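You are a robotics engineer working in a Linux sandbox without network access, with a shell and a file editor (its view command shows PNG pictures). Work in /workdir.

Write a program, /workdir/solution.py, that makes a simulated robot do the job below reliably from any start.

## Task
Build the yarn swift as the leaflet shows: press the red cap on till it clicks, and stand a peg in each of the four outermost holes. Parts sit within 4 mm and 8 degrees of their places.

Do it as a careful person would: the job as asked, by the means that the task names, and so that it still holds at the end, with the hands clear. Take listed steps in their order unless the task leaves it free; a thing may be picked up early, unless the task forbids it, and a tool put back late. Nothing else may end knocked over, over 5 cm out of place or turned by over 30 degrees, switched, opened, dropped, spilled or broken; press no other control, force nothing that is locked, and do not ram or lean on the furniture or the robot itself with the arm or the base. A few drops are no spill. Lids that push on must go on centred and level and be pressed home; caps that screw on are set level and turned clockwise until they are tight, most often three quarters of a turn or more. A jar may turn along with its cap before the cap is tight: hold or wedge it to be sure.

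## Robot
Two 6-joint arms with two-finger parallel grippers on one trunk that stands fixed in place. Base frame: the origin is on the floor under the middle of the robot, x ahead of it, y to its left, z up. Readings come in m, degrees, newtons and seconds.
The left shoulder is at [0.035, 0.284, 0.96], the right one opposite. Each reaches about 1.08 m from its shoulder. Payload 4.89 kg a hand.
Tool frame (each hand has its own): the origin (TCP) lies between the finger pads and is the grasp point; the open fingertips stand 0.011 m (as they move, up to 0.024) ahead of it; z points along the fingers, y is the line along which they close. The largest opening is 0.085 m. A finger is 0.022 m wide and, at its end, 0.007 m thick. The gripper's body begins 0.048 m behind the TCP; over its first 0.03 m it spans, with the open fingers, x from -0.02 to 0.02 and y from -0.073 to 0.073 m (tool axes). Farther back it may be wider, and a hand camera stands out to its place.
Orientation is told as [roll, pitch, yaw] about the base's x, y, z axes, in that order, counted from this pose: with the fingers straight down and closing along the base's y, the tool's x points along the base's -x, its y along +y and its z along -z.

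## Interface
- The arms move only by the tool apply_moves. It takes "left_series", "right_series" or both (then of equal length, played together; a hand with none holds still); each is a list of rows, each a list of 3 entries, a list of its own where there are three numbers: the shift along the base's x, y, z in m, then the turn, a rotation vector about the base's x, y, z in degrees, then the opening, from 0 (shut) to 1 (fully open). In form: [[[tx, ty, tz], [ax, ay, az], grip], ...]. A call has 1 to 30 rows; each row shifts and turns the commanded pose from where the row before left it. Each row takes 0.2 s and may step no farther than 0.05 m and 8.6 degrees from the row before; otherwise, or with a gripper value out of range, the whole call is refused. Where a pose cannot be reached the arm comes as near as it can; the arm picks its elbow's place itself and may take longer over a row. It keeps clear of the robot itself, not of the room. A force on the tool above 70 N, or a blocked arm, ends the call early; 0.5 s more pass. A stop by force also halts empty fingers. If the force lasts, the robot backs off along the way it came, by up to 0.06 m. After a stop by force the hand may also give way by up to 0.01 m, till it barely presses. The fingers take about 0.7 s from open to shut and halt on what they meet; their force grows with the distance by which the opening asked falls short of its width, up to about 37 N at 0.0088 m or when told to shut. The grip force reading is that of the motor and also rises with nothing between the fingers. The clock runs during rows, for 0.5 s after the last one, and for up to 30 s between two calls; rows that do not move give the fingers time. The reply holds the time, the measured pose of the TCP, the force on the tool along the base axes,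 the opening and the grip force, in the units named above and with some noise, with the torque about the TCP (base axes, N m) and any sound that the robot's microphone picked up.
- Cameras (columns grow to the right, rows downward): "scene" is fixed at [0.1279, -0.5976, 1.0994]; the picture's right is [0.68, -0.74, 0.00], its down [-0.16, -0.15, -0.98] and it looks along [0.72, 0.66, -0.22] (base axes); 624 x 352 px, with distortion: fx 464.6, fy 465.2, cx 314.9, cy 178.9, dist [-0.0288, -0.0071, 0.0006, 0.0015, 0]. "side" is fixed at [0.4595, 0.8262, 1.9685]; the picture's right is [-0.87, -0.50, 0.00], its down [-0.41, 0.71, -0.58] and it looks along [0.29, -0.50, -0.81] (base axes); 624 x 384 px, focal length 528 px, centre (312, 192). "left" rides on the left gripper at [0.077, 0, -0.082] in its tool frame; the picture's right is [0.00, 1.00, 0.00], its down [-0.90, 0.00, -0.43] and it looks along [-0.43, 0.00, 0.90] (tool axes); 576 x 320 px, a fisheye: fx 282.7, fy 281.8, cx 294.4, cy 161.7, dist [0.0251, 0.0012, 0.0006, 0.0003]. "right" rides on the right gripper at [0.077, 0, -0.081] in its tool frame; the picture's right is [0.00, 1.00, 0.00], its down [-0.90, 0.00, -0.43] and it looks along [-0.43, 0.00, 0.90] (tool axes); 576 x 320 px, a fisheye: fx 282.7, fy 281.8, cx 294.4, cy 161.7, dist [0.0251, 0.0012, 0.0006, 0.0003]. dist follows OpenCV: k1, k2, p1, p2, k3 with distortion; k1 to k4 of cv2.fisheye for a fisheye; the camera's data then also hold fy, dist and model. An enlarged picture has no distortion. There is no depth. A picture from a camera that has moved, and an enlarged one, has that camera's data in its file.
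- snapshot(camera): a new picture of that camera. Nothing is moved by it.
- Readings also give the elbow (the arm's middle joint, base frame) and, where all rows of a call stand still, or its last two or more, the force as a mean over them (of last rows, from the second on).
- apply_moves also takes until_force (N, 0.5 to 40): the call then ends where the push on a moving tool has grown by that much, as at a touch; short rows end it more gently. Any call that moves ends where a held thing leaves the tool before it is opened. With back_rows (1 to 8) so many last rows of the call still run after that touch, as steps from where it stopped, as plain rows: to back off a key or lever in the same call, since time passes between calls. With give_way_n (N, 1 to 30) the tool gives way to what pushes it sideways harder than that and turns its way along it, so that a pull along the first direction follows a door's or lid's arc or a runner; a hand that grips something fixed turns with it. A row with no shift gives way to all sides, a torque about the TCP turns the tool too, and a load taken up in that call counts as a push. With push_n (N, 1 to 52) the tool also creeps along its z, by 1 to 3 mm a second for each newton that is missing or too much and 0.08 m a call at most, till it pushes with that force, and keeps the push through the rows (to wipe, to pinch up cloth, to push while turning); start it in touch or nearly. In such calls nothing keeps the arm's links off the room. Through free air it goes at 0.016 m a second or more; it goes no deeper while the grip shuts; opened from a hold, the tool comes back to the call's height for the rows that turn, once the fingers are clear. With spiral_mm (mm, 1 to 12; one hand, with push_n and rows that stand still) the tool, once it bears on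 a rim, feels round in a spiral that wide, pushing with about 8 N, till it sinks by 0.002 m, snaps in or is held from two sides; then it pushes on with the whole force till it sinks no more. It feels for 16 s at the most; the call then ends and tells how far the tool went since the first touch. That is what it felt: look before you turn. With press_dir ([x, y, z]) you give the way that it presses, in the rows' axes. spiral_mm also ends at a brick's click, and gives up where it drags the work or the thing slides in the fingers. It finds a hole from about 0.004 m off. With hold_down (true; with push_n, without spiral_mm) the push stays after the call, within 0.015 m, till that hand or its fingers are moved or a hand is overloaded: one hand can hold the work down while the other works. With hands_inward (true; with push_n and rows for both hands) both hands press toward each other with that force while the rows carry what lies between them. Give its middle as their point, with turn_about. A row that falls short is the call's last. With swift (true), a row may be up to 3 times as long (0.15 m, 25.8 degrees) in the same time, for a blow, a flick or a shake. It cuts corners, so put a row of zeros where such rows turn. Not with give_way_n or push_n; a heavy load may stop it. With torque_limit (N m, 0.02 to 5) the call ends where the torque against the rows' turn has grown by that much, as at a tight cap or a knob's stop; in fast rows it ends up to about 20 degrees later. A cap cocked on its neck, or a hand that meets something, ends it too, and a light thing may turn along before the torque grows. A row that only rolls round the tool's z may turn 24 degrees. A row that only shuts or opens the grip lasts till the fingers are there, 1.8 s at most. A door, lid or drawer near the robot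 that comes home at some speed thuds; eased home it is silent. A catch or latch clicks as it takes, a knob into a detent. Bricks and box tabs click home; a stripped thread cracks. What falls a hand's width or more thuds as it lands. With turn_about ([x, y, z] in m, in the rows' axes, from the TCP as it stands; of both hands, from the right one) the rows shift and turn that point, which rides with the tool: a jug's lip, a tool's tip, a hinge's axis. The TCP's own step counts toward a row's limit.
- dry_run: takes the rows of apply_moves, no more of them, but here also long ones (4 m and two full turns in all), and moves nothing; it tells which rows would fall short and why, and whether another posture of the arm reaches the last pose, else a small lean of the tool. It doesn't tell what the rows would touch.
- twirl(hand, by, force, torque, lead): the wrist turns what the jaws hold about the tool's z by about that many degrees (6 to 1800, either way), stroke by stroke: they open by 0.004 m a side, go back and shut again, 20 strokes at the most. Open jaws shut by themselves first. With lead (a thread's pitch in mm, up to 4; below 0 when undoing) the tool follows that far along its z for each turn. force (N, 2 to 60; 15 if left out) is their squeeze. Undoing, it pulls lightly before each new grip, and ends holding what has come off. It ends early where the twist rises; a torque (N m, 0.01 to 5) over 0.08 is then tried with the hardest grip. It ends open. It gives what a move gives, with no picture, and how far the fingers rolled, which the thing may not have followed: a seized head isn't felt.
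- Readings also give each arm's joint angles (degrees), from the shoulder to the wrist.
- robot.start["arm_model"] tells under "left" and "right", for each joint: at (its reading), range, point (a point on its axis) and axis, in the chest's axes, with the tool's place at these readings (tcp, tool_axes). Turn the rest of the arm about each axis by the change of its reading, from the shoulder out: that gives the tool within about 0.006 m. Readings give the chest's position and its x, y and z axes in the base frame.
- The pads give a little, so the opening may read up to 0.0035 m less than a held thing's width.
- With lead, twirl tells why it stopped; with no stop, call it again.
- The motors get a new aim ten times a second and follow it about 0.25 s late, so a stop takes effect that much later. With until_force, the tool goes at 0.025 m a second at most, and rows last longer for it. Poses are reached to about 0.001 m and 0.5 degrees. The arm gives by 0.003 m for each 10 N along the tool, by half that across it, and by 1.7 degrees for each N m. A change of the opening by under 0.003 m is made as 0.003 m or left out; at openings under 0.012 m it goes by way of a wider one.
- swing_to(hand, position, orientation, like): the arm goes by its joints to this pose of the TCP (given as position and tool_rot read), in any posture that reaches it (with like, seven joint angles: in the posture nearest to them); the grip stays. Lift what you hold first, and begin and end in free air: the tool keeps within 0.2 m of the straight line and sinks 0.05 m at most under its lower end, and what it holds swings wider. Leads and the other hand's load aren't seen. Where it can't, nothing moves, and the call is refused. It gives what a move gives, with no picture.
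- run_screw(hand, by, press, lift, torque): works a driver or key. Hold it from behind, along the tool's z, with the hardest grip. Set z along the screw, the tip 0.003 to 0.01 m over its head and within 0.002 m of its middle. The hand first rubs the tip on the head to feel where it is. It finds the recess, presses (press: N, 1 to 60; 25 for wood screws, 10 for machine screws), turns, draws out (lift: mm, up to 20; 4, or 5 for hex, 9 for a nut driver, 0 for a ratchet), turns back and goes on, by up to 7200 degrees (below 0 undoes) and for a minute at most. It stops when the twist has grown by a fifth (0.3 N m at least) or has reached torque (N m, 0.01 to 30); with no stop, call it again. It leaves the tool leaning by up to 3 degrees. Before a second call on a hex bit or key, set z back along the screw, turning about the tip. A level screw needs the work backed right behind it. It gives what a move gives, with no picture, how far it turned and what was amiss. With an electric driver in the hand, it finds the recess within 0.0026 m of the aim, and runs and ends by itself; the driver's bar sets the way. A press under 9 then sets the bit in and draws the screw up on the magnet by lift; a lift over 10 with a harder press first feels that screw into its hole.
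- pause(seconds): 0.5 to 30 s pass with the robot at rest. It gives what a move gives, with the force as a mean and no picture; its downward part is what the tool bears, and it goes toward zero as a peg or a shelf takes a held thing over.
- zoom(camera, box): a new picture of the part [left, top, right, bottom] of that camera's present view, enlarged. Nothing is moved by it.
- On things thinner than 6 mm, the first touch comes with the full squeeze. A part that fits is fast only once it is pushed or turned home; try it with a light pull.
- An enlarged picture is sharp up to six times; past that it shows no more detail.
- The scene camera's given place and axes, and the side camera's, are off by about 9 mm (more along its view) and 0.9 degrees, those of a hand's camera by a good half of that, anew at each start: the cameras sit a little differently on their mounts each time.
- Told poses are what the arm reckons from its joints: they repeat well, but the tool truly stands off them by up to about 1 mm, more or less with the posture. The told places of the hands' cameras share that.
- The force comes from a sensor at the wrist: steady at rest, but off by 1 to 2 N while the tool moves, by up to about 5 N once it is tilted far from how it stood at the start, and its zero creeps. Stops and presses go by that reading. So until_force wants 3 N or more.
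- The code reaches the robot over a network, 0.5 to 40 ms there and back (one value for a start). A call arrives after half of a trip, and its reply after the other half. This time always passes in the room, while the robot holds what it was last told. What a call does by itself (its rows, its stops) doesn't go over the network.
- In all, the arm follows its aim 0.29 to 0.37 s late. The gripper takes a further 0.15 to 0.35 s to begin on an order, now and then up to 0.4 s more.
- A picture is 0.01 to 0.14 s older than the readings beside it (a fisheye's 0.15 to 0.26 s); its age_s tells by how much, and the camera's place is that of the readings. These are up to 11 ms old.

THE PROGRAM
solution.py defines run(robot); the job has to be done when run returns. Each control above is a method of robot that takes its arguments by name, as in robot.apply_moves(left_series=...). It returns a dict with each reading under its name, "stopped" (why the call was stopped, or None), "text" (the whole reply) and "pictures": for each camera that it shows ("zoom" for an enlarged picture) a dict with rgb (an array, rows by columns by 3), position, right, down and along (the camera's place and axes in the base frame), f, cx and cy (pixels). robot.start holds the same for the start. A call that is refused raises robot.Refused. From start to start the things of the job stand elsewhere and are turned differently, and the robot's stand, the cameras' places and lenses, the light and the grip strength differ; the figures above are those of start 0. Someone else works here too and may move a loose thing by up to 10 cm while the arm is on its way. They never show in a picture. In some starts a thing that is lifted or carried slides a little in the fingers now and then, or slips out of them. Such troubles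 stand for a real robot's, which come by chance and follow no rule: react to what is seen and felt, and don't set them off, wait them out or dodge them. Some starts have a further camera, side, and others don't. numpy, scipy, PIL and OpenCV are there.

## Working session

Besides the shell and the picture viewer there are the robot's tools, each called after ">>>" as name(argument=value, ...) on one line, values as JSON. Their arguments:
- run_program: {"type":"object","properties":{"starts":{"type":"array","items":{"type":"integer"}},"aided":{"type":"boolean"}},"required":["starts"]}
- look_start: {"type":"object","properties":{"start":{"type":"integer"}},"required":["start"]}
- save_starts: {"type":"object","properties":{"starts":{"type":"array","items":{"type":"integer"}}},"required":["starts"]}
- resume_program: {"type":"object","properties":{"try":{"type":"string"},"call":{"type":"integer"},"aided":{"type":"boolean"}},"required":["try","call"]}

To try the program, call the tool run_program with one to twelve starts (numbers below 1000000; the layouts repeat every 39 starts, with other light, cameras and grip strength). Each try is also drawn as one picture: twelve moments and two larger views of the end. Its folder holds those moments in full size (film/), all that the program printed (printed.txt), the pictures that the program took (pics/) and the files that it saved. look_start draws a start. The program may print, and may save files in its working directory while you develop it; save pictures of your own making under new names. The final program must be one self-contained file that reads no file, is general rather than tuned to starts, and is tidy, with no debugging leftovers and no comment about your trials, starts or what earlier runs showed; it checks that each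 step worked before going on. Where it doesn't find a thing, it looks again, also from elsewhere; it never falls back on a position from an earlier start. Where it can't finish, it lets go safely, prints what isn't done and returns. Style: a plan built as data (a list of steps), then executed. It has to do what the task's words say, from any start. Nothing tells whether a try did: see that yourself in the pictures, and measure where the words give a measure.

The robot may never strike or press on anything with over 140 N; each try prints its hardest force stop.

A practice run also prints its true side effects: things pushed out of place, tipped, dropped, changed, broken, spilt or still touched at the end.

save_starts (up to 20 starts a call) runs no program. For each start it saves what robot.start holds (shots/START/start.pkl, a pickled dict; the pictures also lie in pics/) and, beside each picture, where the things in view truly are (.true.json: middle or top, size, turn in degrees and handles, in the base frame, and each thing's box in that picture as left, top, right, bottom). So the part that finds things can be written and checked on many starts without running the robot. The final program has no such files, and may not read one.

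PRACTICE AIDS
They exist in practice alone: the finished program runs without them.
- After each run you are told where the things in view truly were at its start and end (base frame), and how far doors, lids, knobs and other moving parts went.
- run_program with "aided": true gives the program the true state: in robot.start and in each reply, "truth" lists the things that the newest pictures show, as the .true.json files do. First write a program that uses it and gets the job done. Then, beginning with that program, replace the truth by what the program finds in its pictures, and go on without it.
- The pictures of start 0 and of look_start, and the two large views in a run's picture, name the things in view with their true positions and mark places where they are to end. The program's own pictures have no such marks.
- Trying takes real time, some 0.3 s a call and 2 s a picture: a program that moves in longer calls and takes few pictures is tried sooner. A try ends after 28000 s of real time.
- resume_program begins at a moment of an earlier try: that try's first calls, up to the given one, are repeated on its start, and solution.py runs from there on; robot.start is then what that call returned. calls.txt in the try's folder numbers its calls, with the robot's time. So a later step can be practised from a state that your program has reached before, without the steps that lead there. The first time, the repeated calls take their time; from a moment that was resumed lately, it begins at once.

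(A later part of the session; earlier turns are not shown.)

```bash
cd /workdir && cat src/f_builder.py
```

```text
# ---------------------------------------------------------------- looking

SURE = 0.6          # the share of a part's edges that has to show for it to count as seen
PLAIN = 0.75        # the share that leaves no doubt, even in a single picture
PARTLY = 0.45       # the share that the long edges of a bar make up
SURVEY_POSITIONS = np.array([(0.64, 0.08, 1.03), (0.79, 0.22, 1.03), (0.64, 0.38, 1.03)])
SURVEY_SHIFTS = (0 * UP, *0.04 * spokes(5)[[1, 4, 2, 0, 3]])    # each new survey looks from other places


class Bench:
    """The robot at the table: what is known to stand where, safe travel, and looking."""

    def __init__(self, robot):
        self.sounds = []
        self.arms = [Arm(robot, side, self.sounds) for side in ("left", "right")]
        self.parts = kit()
        self.foot, self.cap = self.parts["spindle foot"], self.parts["cap"]
        self.rotor = [self.parts["lower arm"], self.parts["upper arm"]]
        self.pegs = [part for part in self.parts.values() if part.shape is PEG]
        self.board, self.fixtures, self.overviews, self.maps = Thing(BOARD), [], [], None
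        self.height, self.inspected, self.survey_shifts = USUAL_BOARD_HEIGHT, False, cycle(SURVEY_SHIFTS)

    def known(self, *but):
        """The parts that are known to stand on the board."""
        but += tuple(arm.load for arm in self.arms)
        return [part for part in self.parts.values() if part.pose is not None and part not in but]

    def loose(self, *but):
        return [part for part in self.known(self.foot, *but) if not part.seat]

    def others(self, *but):
        return self.known(*but) + self.fixtures

    def obstacles(self, *but):
        """The known things, the board and table, the leaflet behind them, and room for what is not found yet."""
        if self.board.pose is None:
            return [Thing(Block(3, 3, 0.22), level(UP * self.height))]
        things = [*self.others(*but), self.board,
                  Thing(Block(3, 3, 0.1), self.board.pose @ level((0, 0, -0.05 - BOARD.height / 2))),
                  Thing(Block(0.2, 3, 3), self.board.pose @ level((BOARD.length / 2 + 0.13, 0, 0)))]
        if any(part.pose is None for part in self.parts.values()):
            things.append(Thing(Block(3, 3, 0.21), level(UP * self.height)))
        return things

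    def riders(self, part):
        return [rider for rider in self.known() if rider.seat and (rider.seat.mate or rider.seat.support) is part]

    def put(self, part, frame):
        """Notes a part's pose; what is built on it goes along."""
        for rider in self.riders(part):
            self.put(rider, frame @ inverse(part.pose) @ rider.pose)
        part.pose = frame

    def lose(self, part):
        for rider in self.riders(part):
            self.lose(rider)
        part.pose, part.seat, self.maps = None, None, None

    def travel(self, arm, goal):
        """Goes to the goal, over an arch just high enough to clear everything, with the other arm out of the way."""
        for other in self.arms:
            if other is not arm and goal is not arm.home and apart(other.tool, other.home) > 0.02:
                self.travel(other, other.home)
        heights = np.arange(min(arm.aim[2, 3], goal[2, 3]), 1.2, 0.015)
        for room, height, direct in product((0.028, 0.012), heights, (True, False)):
            path = arm.route(goal, height, direct)
            if direct and not np.all(np.isfinite(arm.strain(path))):
                continue
            gaps = arm.gaps(path, self.obstacles()).min(1)
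            near_ends = [gaps[end] + 0.3 * np.linalg.norm((path - path[end])[:, :2, 3], axis=1) for end in (0, -1)]
            if np.all(gaps > np.minimum(np.minimum(*near_ends), room) - 3 * MM):
                break
        else:
            raise Setback("there is no free way for the hand")
        stops, step = [arm.aim], 0.03 if arm.load else 0.04
        for before, after in zip(path, path[1:]):
            if len(straight(stops[-1], after, step)) > 1:
                stops += straight(stops[-1], before, step)
        arm.follow([*stops[1:], *straight(stops[-1], goal, step), goal, goal])
        if apart(arm.tool, goal) > 0.01:
            raise Setback("the hand did not get where it was sent")

    def viewpoint(self, arm, thing, earlier):
        """The cost and tool pose from which the thing shows best, and from another side than in the earlier views."""
        focus, tools = thing.pose[:3, 3], []
        for yaw, lean, aside in product(range(-100, 101, 20), (0, 12, 24, 36), (-0.1, 0, 0.1) if arm.load else (0,)):
            axes = tool_axes(yaw, lean)
            tools.append(pose(focus - axes @ carry(arm.camera, (aside, 0, 0.24 + thing.shape.length / 4)), axes))
        tools = np.array(tools)
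        costs = arm.strain(tools) + 0.3 * np.abs(arm.joints(tools) - arm.joints(arm.tool)).sum(1)
        costs[arm.gaps(tools, self.obstacles()).min(1) < 0.018] = np.inf
        for index in np.flatnonzero(np.isfinite(costs)):
            sight = arm.sight(tools[index])
            points = carry(thing.pose, sight.facing(thing)[0][:, 0])
            costs[index] += 6 * np.mean(~sight.shows(points[::1 + len(points) // 40], thing, self.others(thing)))
            for view in earlier:
                likeness = unit(view.eye - focus) @ unit(sight.eye - focus)
                costs[index] += 14 * max(0, likeness - 0.7)
        return costs.min(), tools[costs.argmin()]

    def look(self, arm, thing, count, earlier=()):
        """Close-ups of the thing from different sides."""
        views = list(earlier)
        for _ in range(count):
            cost, tool = self.viewpoint(arm, thing, views)
            if not np.isfinite(cost):
                raise OutOfSight("there is no place from which to look")
            self.travel(arm, tool)
            views.append(arm.close_up(thing.outline(), 0.018))
        return views

    def nearest_arm(self, thing):
        return min(self.arms, key=lambda arm: apart(arm.base, thing.pose))

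    def survey(self):
        """Maps the table from above with both hand cameras; the first pictures also serve to correct them."""
        self.overviews, positions = [], SURVEY_POSITIONS + next(self.survey_shifts)
        for arm in sorted(self.arms, key=lambda arm: -apart(arm.tool, arm.home)):
            views = []
            for position in positions:
                self.travel(arm, arm.on_own_side(position, 5))
                arm.open_to(FULL_OPENING)
                views.append(arm.overview())
            if self.board.pose is None and not calibrate(views):
                raise Setback(f"the {arm.side} camera does not make out its fingertips")
            self.overviews += views
        self.maps = Survey(self.overviews, self.height)
        if self.board.pose is None:
            self.board.pose = self.maps.board(BOARD)

    def leads(self, part, askew):
        """Places where the maps show the part's colour and outline, the likeliest first; each a list of poses."""
        if not self.maps:
            self.survey()
        beyond = self.board.distance(map_points(self.height + 0.015))
        weights = np.select([beyond < 0.03, beyond < 0.07], [1, 0.5], 0)
        odd_stances = (ON_EDGE if part.is_bar else LEANING) if askew else []
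        spots = [(score, spot, group + odd_stances) for group in part.stances
                 for score, spot in self.maps.spots(part, group[0], weights, self.known())]
        return [[base @ self.standing(part, stance) for base in (spot, *self.propped(part, spot)) for stance in group]
                for _, spot, group in sorted(spots, key=lambda spot: -spot[0])[:7 if askew else 4]]

    def standing(self, part, stance):
        """The pose of a part that rests at the origin in this stance."""
        return pose(-UP * np.min(part.shape.edges[:, 0] @ stance[2]), stance)

    def propped(self, part, spot):
        """If a bar at this spot of the board would lie on other things: a list with the spot raised and pitched."""
        offsets, levels = np.linspace(-0.5, 0.5, 41) * part.shape.length, np.arange(0, 0.08, 2 * MM)
        columns = spot[:3, 3] + offsets[:, None, None] * spot[:3, 0] + levels[:, None] * UP
        filled = np.any([thing.distance(columns) < 0 for thing in (self.board, *self.others(part))], 0)
        pitches = np.arange(-25, 25.1, 0.5)
        lifts = ((filled * levels).max(1) + np.tan(np.radians(pitches))[:, None] * offsets).max(1)
        if not part.is_bar or lifts.min() < 4 * MM:
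            return []
        return [raised(spot, lifts.min()) @ pose(0, turn([0, pitches[lifts.argmin()], 0]))]

    def float_of(self, shape, frame):
        """How far a shape's lowest point is over the board, or beside the board over the table."""
        beside = self.board.distance(np.r_[frame[:2, 3], self.board.pose[2, 3]]) > 0
        return Thing(shape, frame).outline()[:, 2].min() - self.height + beside * BOARD.height

    def locate(self, part, guesses, views):
        """The pose near one of the guesses in which the views show the part's shape, if there is one."""
        def is_taken(frame):
            rivals = [other.pose for other in self.known(part) if apart(other.pose, frame) < 0.012]
            return any(not part.is_bar or abs(rival[:, 0] @ frame[:, 0]) > 0.9 for rival in rivals)

        def merit(found):
            return found.support - 0.03 * min(abs(self.float_of(part.shape, found.pose)) / MM, 4) - is_taken(found.pose)

        def search(guess, spread):
            return fit(views, part.shape, guess, spread, self.others(part), guess[:3, :3])

        def search_sideways(guess, spread):
            return search(guess, spread * np.r_[1 - 0.85 * np.abs(guess[2, :3]), 1, 1, 1])

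        spread = np.array((9, 6, 5, 1.5, 1.5, 2.5) if part.is_bar else (8, 8, 8, 11, 11, 0.1))
        best = max((search(guess, spread) for guess in guesses), key=merit)
        if part.is_bar and best.support < PLAIN:
            rough = [search(guess, (15, 15, 15, 10, 8, 6)).pose for guess in guesses]
            best = max(best, *(search(guess, (10, 10, 10, 7, 5, 4)) for guess in rough), key=merit)
        if part.is_bar and PARTLY < best.support < PLAIN:
            lengthwise = [best.pose @ level((shift * MM, 0, 0)) for shift in (-75, -50, -25, 25, 50, 75)]
            best = max(best, *(search(guess, spread) for guess in lengthwise), key=merit)
        if not part.is_bar and best.support < SURE:
            farther = search(search_sideways(guesses[0], (22, 22, 22, 4, 4, 0.1)).pose, spread)
            best = farther if farther.support > PLAIN else best
        gap = self.float_of(part.shape, best.pose)
        if gap < -2.5 * MM or 3.5 * MM < gap < 7.5 * MM:
            best = max(best, search_sideways(raised(best.pose, -gap), spread), key=merit)
        return best.pose if best.support > SURE and not is_taken(best.pose) else None

    def recognise(self, part, guesses, views):
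        """Like locate, but tells a bar from its twin and the cap's ends apart; a round part gets a level y axis."""
        frame = self.locate(part, guesses, views)
        if frame is None:
            return None
        if part.twin:
            own, twin = (match_edges(views, Thing(shape.waist(), frame), self.others(part), 0.4)[1]
                         for shape in (part.shape, part.twin))
            return frame if own > twin else None
        if part is self.cap:
            fits = (fit(views, CAP, guess, (3, 3, 3, 3, 3, 0.1), self.others(part), guess[:3, :3])
                    for guess in (frame, frame @ CAP_REVERSED))
            frame = max(fits, key=lambda found: found.support + (found.rim_share() > PLAIN)).pose
        axis = frame[:3, 2]
        across = unit(np.cross(axis, (1, 0, 0) if abs(axis[2]) > 0.7 else UP))
        return pose(frame[:3, 3], np.stack([np.cross(across, axis), across, axis], 1))

    def follow_up(self, part, guesses):
        """Looks closely at a place where this part, or another missing one of its kind, may be."""
        thing = Thing(part.shape, guesses[0])
        with suppress(OutOfSight):
            views = self.look(self.nearest_arm(thing), thing, 2)
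            for candidate in self.parts.values():
                if candidate.pose is None and (candidate.colour, candidate.girth) == (part.colour, part.girth):
                    candidate.pose = self.recognise(candidate, guesses, views)
                    if candidate.pose is not None:
                        return

    def seek(self, part, askew):
        """Follows up the leads to a part until it is found."""
        for guesses in self.leads(part, askew):
            if part.pose is None:
                self.follow_up(part, guesses)

    def find(self, parts):
        """Finds what is missing of these parts by the latest maps, else by new ones and allowing that it lies askew."""
        for askew in (False, True):
            for part in parts:
                if part.pose is None:
                    self.seek(part, askew)
            missing = [part.name for part in parts if part.pose is None]
            if not missing:
                return
            self.maps = None
        raise Setback("not to be found: " + ", ".join(missing))

    def find_foot(self):
        """Finds the spindle foot, and corrects the board's height and place by it."""
        self.find([self.foot])
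        self.height = self.foot.pose[2, 3] - self.foot.shape.height / 2
        self.maps = Survey(self.overviews, self.height)
        self.board.pose = self.maps.board(BOARD)

    def find_all(self):
        """Finds the loose parts, and notes the rack under the pegs and the rails under the arms."""
        self.find(self.parts.values())
        rack, axes = Block(0.032, 0.05, 0.018), self.board.pose[:3, :3]
        self.fixtures = [Thing(rack, pose((*peg.pose[:2, 3], self.height + rack.height / 2), axes))
                         for peg in self.pegs if tilt(peg.pose) < 10]
        self.fixtures += [Thing(Block(0.26, 0.08, 0.01), raised(part.pose, -0.0145)) for part in self.rotor]

    def refit(self, part, views, spread, needed=SURE):
        """Corrects a part's pose by the views; tells whether they showed it."""
        guess = levelled(part.pose) if part is self.foot or part.seat else part.pose
        found = fit(views, part.shape, guess, spread, self.others(part), guess[:3, :3])
        if found.support > needed:
            self.put(part, found.pose)
        return found.support > needed

    def confirm(self, arm, part, *guesses):
        """Measures a part from where the hand is, and from two other sides if that leaves doubt."""
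        spread = (3, 3, 1.2, 0.5, 0.5, 1.5) if part.is_bar else (2, 2, 1.2, 1.5, 1.5, 0.1)
        if self.refit(part, [arm.close_up(part.outline(), 0.012)], spread, PLAIN):
            return
        frame = self.locate(part, [part.pose, *guesses], self.look(arm, part, 2))
        if frame is None:
            self.lose(part)
            raise Setback(f"the {part.name} is not where it was")
< truncated lines 274-518 >
...             raise Setback(f"the {part.name} lies badly in the fingers")
            self.travel(arm, raised(seat.pose @ twist @ inverse(arm.hold), height))
            before = part.pose
            self.check_hold(arm, seat)
            if apart(before, part.pose) < 3 * MM and np.linalg.norm(turn_between(before, part.pose)) < 3:
                break
        return seat.pose @ twist @ inverse(arm.hold)

    def slide(self, arm, seat, tool, force):
        """Lowers the held part, slowly where it enters something, till it is home or caught; returns the way left."""
        left = arm.aim[2, 3] - tool[2, 3]
        heights = np.r_[0:0.033:1.5 * MM, 0.033:seat.depth - 8 * MM:5 * MM]
        heights = np.r_[heights, heights[-1] + 1.5 * MM:left:1.5 * MM]
        arm.follow([raised(arm.aim, height - left) for height in heights[heights < left - MM][::-1]], until_force=force)
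        return arm.tool[2, 3] - tool[2, 3]

    def thread(self, arm, seat, tool):
        """Slides the held part down the spindle, feeling round if a nudge does not free it; tells if it got home."""
        for _ in range(4):
            caught = self.slide(arm, seat, tool, TOUCH)
            if caught > NEARLY and self.slide(arm, seat, tool, NUDGE) > max(caught - 3 * MM, NEARLY):
                arm.follow([arm.aim], push_n=NUDGE, spiral_mm=2, press_dir=[0, 0, -1])
            left = arm.tool[2, 3] - tool[2, 3]
            if left < NEARLY:
                if apart(arm.tool, easy := raised(tool, max(left, 0))) > 1.5 * MM:
                    arm.move(easy)
                return True
            if left > caught - 1.5 * MM:
                break
        return False

    def plug(self, arm, seat, tool):
        """Feels the held peg into its hole, very lightly, for the arm under it is a long lever on the cap."""
        for shift in (0 * UP, *1.3 * MM * spokes(6)):
            if shift.any():
                arm.move(raised(pose(shift) @ tool, seat.depth + 4 * MM), 0.003)
            arm.move(raised(pose(shift) @ tool, 2 * MM), 1.2 * MM, until_force=FEATHER)
            if arm.tool[2, 3] - tool[2, 3] < NEARLY:
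                return True
            arm.move(raised(arm.aim, tool[2, 3] + seat.depth + 2 * MM - arm.aim[2, 3]), 0.003)
        return False

    def set_down(self, arm, seat, tool):
        arm.move(raised(tool, -MM), 1.5 * MM, until_force=TOUCH)
        return arm.tool[2, 3] - tool[2, 3] < NEARLY + MM

    def place(self, arm, seat):
        """Takes the held part over the seat, lowers it in and lets go."""
        on_board = seat.support is self.board
        lower = self.set_down if on_board else self.thread if seat.support is self.foot else self.plug
        height = seat.depth + HOVER + 0.03 * on_board
        for attempt in range(3):
            if attempt and not on_board:
                self.measure_swift(arm)
            tool = self.line_up(arm, seat, height)
            blocked = arm.move(raised(tool, seat.depth + 4 * MM), 0.003, until_force=TOUCH)
            if not blocked and lower(arm, seat, tool):
                part, arm.load = arm.load, None
                return self.let_go(arm, part)
            arm.rise(tool[2, 3] + height - arm.aim[2, 3])
        raise Setback(f"the {arm.load.name} does not go into its seat")

    def let_go(self, arm, part):
        arm.open_to(part.opening)
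        if part.is_on_edge:
            arm.move(arm.aim @ pose(-0.03 * UP), 0.007)
        arm.rise(min(self.lift_for(part, part.pose), 0.08))
        arm.follow([arm.aim] * 2)

    def check_seat(self, arm, part, seat):
        """Looks at a part and notes whether it sits in this seat of the swift."""
        if part is self.cap and self.cap_has_clicked():
            part.seat = seat
            return
        part.seat = None
        self.confirm(arm, part, seat.pose)
        if seat.support is not self.board:
            if not seat.holds(part):
                self.measure_swift(arm)
            part.seat = seat if seat.holds(part) else None

    def transfer(self, way):
        if way.seat.support is not self.board:
            self.measure_swift(way.arm)
        self.pick(way)
        self.place(way.arm, way.seat)
        self.check_seat(way.arm, way.part, way.seat)

    def swing_rotor(self, angle):
        """Grips the lower arm and leads it round the spindle by this angle."""
        way, part = self.best_swing(angle), self.rotor[0]
        if not way.arm:
            raise Setback("there is no way to swing the arms")
        self.measure_swift(way.arm)
        self.hover(way)
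        self.close_on(way)
        swings = np.linspace(0, angle, 2 + int(abs(angle) / 2))[1:]
        way.arm.follow([part.pose @ level(0, swing) @ way.grasp for swing in swings], until_force=NUDGE)
        self.put(part, way.arm.tool @ inverse(way.grasp))
        self.let_go(way.arm, part)
        self.measure_swift(way.arm)

    def make_room(self, candidates, seat):
        """Swings the arms aside if it is they that keep the hand from the candidates; tells whether it did."""
        for angle in (30, -30, 45, -45) if self.rotor[0].seat else ():
            with self.imagining(self.rotor[0], self.rotor[0].pose @ level(0, angle)):
                helps = self.next_way(candidates, seat).arm
            if helps and self.best_swing(angle).arm:
                self.swing_rotor(angle)
                return True
        return False

    def drag(self, way, shift):
        """Draws a part over the board under the fingertips."""
        arm, part = way.arm, way.part
        arm.move(raised(self.poise(way), -5 * MM), 1.2 * MM, until_force=FEATHER)
        arm.move(pose(shift) @ arm.aim, 0.004, push_n=TOUCH, press_dir=[0, 0, -1])
        arm.rise(0.06)
        arm.open_to(part.opening)
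        self.put(part, pose(shift) @ part.pose)
        self.confirm(arm, part)

    def can_slide(self, part, shift):
        """Whether a part can slide by the shift without running into anything or far off the board."""
        swept = part.outline() + np.linspace(0, 1.1, 20)[:, None, None] * shift
        gaps = np.array([thing.distance(swept).min(1) for thing in (self.board, *self.others(part))])
        is_free = np.all(gaps > np.minimum(gaps[:, :1], 0) - MM)
        return is_free and self.board.distance(part.pose[:3, 3] + shift) < 0.035

    def draw_out(self, candidates, seat):
        """Drags a small candidate from where the fingers cannot get round it; tells whether it did."""
        for shift, part in product(np.r_[0.04 * spokes(16), 0.08 * spokes(16)], candidates):
            if not part.is_bar and self.can_slide(part, shift) and (way := self.best_press(part, shift)).arm:
                with self.imagining(part, pose(shift) @ part.pose):
                    helps = self.next_way([part], seat).arm
                if helps:
                    self.drag(way, shift)
                    return True
        return False

    def neighbours(self, candidates):
        return [other for other in self.loose(*candidates)
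                if any(other.distance(part.outline()).min() < 0.03 for part in candidates)]

    def open_less(self, candidates, _seat):
        """Has the fingers open only just enough for the candidates and their neighbours."""
        for part in candidates + self.neighbours(candidates):
            part.spare = LEAST_SPARE
        return True

    def clear_beside(self, candidates, _seat):
        """Puts a neighbour of the candidates down elsewhere; tells whether it did."""
        way = self.detour(self.neighbours(candidates))
        if way.arm:
            self.transfer(way)
        return bool(way.arm)

    def bring(self, candidates, seat):
        """Takes one of the candidates to the seat, or a step nearer to it."""
        for part in candidates:
            if part.pose is None:
                self.follow_up(part, [seat.pose, raised(seat.pose, min(part.shape.height, TENON))])
        self.find(self.parts.values())
        for part in candidates:
            if seat.holds(part):
                part.seat = seat
                return
        way = self.next_way(candidates, seat)
        for remedy in (self.make_room, self.draw_out, self.open_less, self.clear_beside):
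            if not way.arm and remedy(candidates, seat):
                way = self.next_way(candidates, seat)
        if not way.arm:
            self.lose(candidates[0])
            raise Setback(f"there is no way to grip the {candidates[0].name}")
        self.transfer(way)

    def stack(self, name):
        part, (height, yaw, mate) = self.parts[name], STACK[name]
        depth = SPINDLE.height - height * MM + part.shape.height / 2
        self.bring([part], Seat(self.foot, level(UP * height * MM, yaw), depth, self.parts.get(mate)))

    def stand_peg(self, _number):
        self.bring([peg for peg in self.pegs if not peg.seat], self.free_holes()[0])

    def press_cap(self):
        """Presses on the cap, harder each time, until it is heard to click."""
        self.find(self.parts.values())
        way = self.best_press(self.cap)
        if not way.arm:
            raise Setback("there is no way to press the cap")
        way.arm.open_to(self.cap.opening)
        self.travel(way.arm, raised(pose(self.cap.pose[:3, 3]) @ way.grasp, 0.04))
        self.check_seat(way.arm, self.cap, self.cap.seat)
        if not self.cap.seat:
            raise Setback("the cap is not on the spindle")
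        tool = self.poise(way)
        for force in PRESSES:
            if not self.cap_has_clicked():
                way.arm.move(raised(tool, -0.02), 1.5 * MM, until_force=force)
        way.arm.rise(0.05)
        way.arm.open_to(self.cap.opening)

    def align_rotor(self):
        self.swing_rotor(-self.rotor_turn())

    def inspect(self):
        arm = self.nearest_arm(self.foot)
        self.measure_swift(arm)
        for peg in self.pegs:
            self.check_seat(arm, peg, peg.seat)
        self.inspected = True

    def park(self):
        for arm in self.arms:
            self.travel(arm, arm.home)

    def put_down(self, arm):
        """Sets the held part down by touch: on a free place if the hand can get to one, else where it is."""
        part = arm.load
        for rest in self.rests(part):
            twist = self.best_twist(arm, rest)
            if rest.support is self.board and twist is not None:
                with suppress(Setback):
                    self.travel(arm, raised(rest.pose @ twist @ inverse(arm.hold), 0.04))
                    break
        with suppress(Setback):
            arm.move(raised(arm.aim, self.height - part.outline()[:, 2].min() - 0.01), 0.002, until_force=TOUCH)

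    def recover(self, thorough):
        """After a setback: leaves both hands empty and clear of the table, and if need be checks the loose parts."""
        for arm in self.arms:
            if arm.load:
                if arm.width > arm.load.span - 6 * MM:
                    self.put_down(arm)
                self.lose(arm.load)
                arm.load = None
            with suppress(Setback):
                if arm.grip == 0:
                    arm.open_to(arm.width + SPARE)
                if arm.tool[2, 3] < self.height + 0.2:
                    arm.rise(0.06)
        for part in self.loose() if thorough else ():
            with suppress(Setback):
                self.confirm(self.nearest_arm(part), part)

    def knows_board(self):
        return self.board.pose is not None

    def knows_foot(self):
        return self.foot.pose is not None

    def knows_parts(self):
        return bool(self.fixtures)

    def is_stacked(self, name):
        return self.parts[name].seat is not None

    def cap_has_clicked(self):
        return re.findall("snap|click|pop", " ".join(self.sounds))[-1:] in (["snap"], ["click"])

    def peg_stands(self, number):
        return sum(peg.seat is not None for peg in self.pegs) >= number

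    def rotor_turn(self):
        return wrapped(heading(self.rotor[0].pose[:3, 0]) - heading(self.foot.pose[:3, 0]), 180)

    def rotor_is_aligned(self, tolerance=4):
        return self.is_stacked("lower arm") and abs(self.rotor_turn()) < tolerance

    def rotor_is_ready(self):
        """Whether the arms are near the feet, or have to stay where they are until a loose part is dealt with."""
        if not self.is_stacked("lower arm"):
            return False
        return self.rotor_is_aligned(15) or not self.best_swing(-self.rotor_turn()).arm

    def is_inspected(self):
        return self.inspected

    def hands_are_clear(self):
        return all(apart(arm.tool, arm.home) < 0.02 for arm in self.arms)


# ---------------------------------------------------------------- the plan

@dataclass(frozen=True)
class Step:
    aim: str
    action: Callable
    is_done: Callable
    details: tuple = ()


PLAN = [
    Step("look over the table", Builder.survey, Builder.knows_board),
    Step("find the spindle foot", Builder.find_foot, Builder.knows_foot),
    Step("find the loose parts", Builder.find_all, Builder.knows_parts),
    Step("slot the cross foot into the spindle foot", Builder.stack, Builder.is_stacked, ("cross foot",)),
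    Step("slide the hub on", Builder.stack, Builder.is_stacked, ("hub",)),
    Step("lay the first arm on, notch up", Builder.stack, Builder.is_stacked, ("lower arm",)),
    Step("slot the second arm into it", Builder.stack, Builder.is_stacked, ("upper arm",)),
    Step("slide the collar on", Builder.stack, Builder.is_stacked, ("collar",)),
    Step("set the cap on", Builder.stack, Builder.is_stacked, ("cap",)),
    Step("press the cap till it clicks", Builder.press_cap, Builder.cap_has_clicked),
    Step("bring the arms near the feet", Builder.align_rotor, Builder.rotor_is_ready),
    *(Step(f"stand peg {number}", Builder.stand_peg, Builder.peg_stands, (number,)) for number in (1, 2, 3, 4)),
    Step("leave the arms over the feet", Builder.align_rotor, Builder.rotor_is_aligned),
    Step("look over the finished swift", Builder.inspect, Builder.is_inspected),
    Step("take the hands away", Builder.park, Builder.hands_are_clear),
]
MOST_ATTEMPTS = 12


def open_steps(builder):
    return [step for step in PLAN if not step.is_done(builder, *step.details)]


def run(robot):
    """Always works on the first step that is not done, so that a step which comes undone is done again."""
    builder, attempts = Builder(robot), Counter()
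    while (steps := open_steps(builder)) and attempts[steps[0]] < MOST_ATTEMPTS:
        step = steps[0]
        attempts[step] += 1
        try:
            step.action(builder, *step.details)
        except (Setback, robot.Refused) as setback:
            print(f"{step.aim}: {setback}")
            builder.recover(thorough=attempts[step] % 3 == 0)
    if not builder.hands_are_clear():
        with suppress(Setback, robot.Refused):
            builder.park()
    undone = "; ".join(step.aim for step in open_steps(builder))
    print(f"Not done: {undone}" if undone else "The yarn swift is built.")
```

```bash
cd /workdir && ls runs/039_start230 && cat runs/039_start230/printed.txt | tail -20; tail -3 runs/039_start230/calls.txt
```

```text
calls.txt
film
film.png
pics
printed.txt
solution.py
711.8 [0.9246, -0.1299, 0.782] [15.0, -1.5, -18.8] 0.0295 0.0 [0.4, 0.4, 0.2] None [([0.958, -0.135, 0.758], 88, 71.0)]
None None None None None None None [([0.958, -0.135, 0.758], 88, 71.0)]
713.1 [0.9249, -0.1297, 0.7869] [14.8, -2.1, -18.8] 0.0 13.3 [-0.6, 0.2, 7.4] None [([0.959, -0.133, 0.758], 88, 71.0)]
None None None None None None None [([0.959, -0.133, 0.758], 88, 71.0)]
321 711.8 s zoom
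322 713.1 s apply_moves
323 713.1 s zoom
```

>>> resume_program(try="038_start230", call=317)

```text
start 230: the program ran to its end; ended at 1239 s after 204 calls; force stops 0; side effects: none; picture: runs/041_start230/film.png
truly, at the start (base frame, m): cross foot middle [0.902, 0.25, 0.763], turned -180.0 degrees; swift hub middle [0.998, -0.237, 0.764], turned -70.0 degrees; brass collar middle [0.695, -0.277, 0.755], turned 88.0 degrees; swift arm middle [0.9, 0.313, 0.768], turned 0.0 degrees; swift arm middle [0.9, 0.377, 0.768], turned 0.0 degrees; yarn peg middle [0.875, -0.23, 0.803], turned -90.0 degrees; yarn peg middle [0.875, -0.28, 0.803], turned -90.0 degrees; yarn peg middle [0.875, -0.33, 0.803], turned -90.0 degrees; yarn peg middle [0.875, -0.38, 0.803], turned -90.0 degrees; spindle cap middle [0.926, -0.274, 0.76], turned -73.0 degrees
truly, at the end (base frame, m): cross foot middle [0.883, -0.006, 0.763], turned -135.0 degrees; swift hub middle [0.884, -0.006, 0.792], turned -84.0 degrees; brass collar middle [0.883, -0.005, 0.833], turned 106.0 degrees; swift arm middle [0.883, -0.005, 0.816], turned -45.0 degrees; swift arm middle [0.883, -0.005, 0.816], turned 47.0 degrees; yarn peg middle [0.839, 0.244, 0.758], turned 180.0 degrees; yarn peg middle [0.989, -0.111, 0.861], turned -61.0 degrees; yarn peg middle [0.776, 0.1, 0.861], turned -58.0 degrees; yarn peg middle [0.985, 0.105, 0.861], turned -72.0 degrees; spindle cap middle [0.884, -0.005, 0.853], turned -44.0 degrees
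stand peg 4: there is no way to grip the peg 4
stand peg 4: there is no way to grip the peg 4
stand peg 4: the peg 4 lies badly in the fingers
Not done: stand peg 4; look over the finished swift
```

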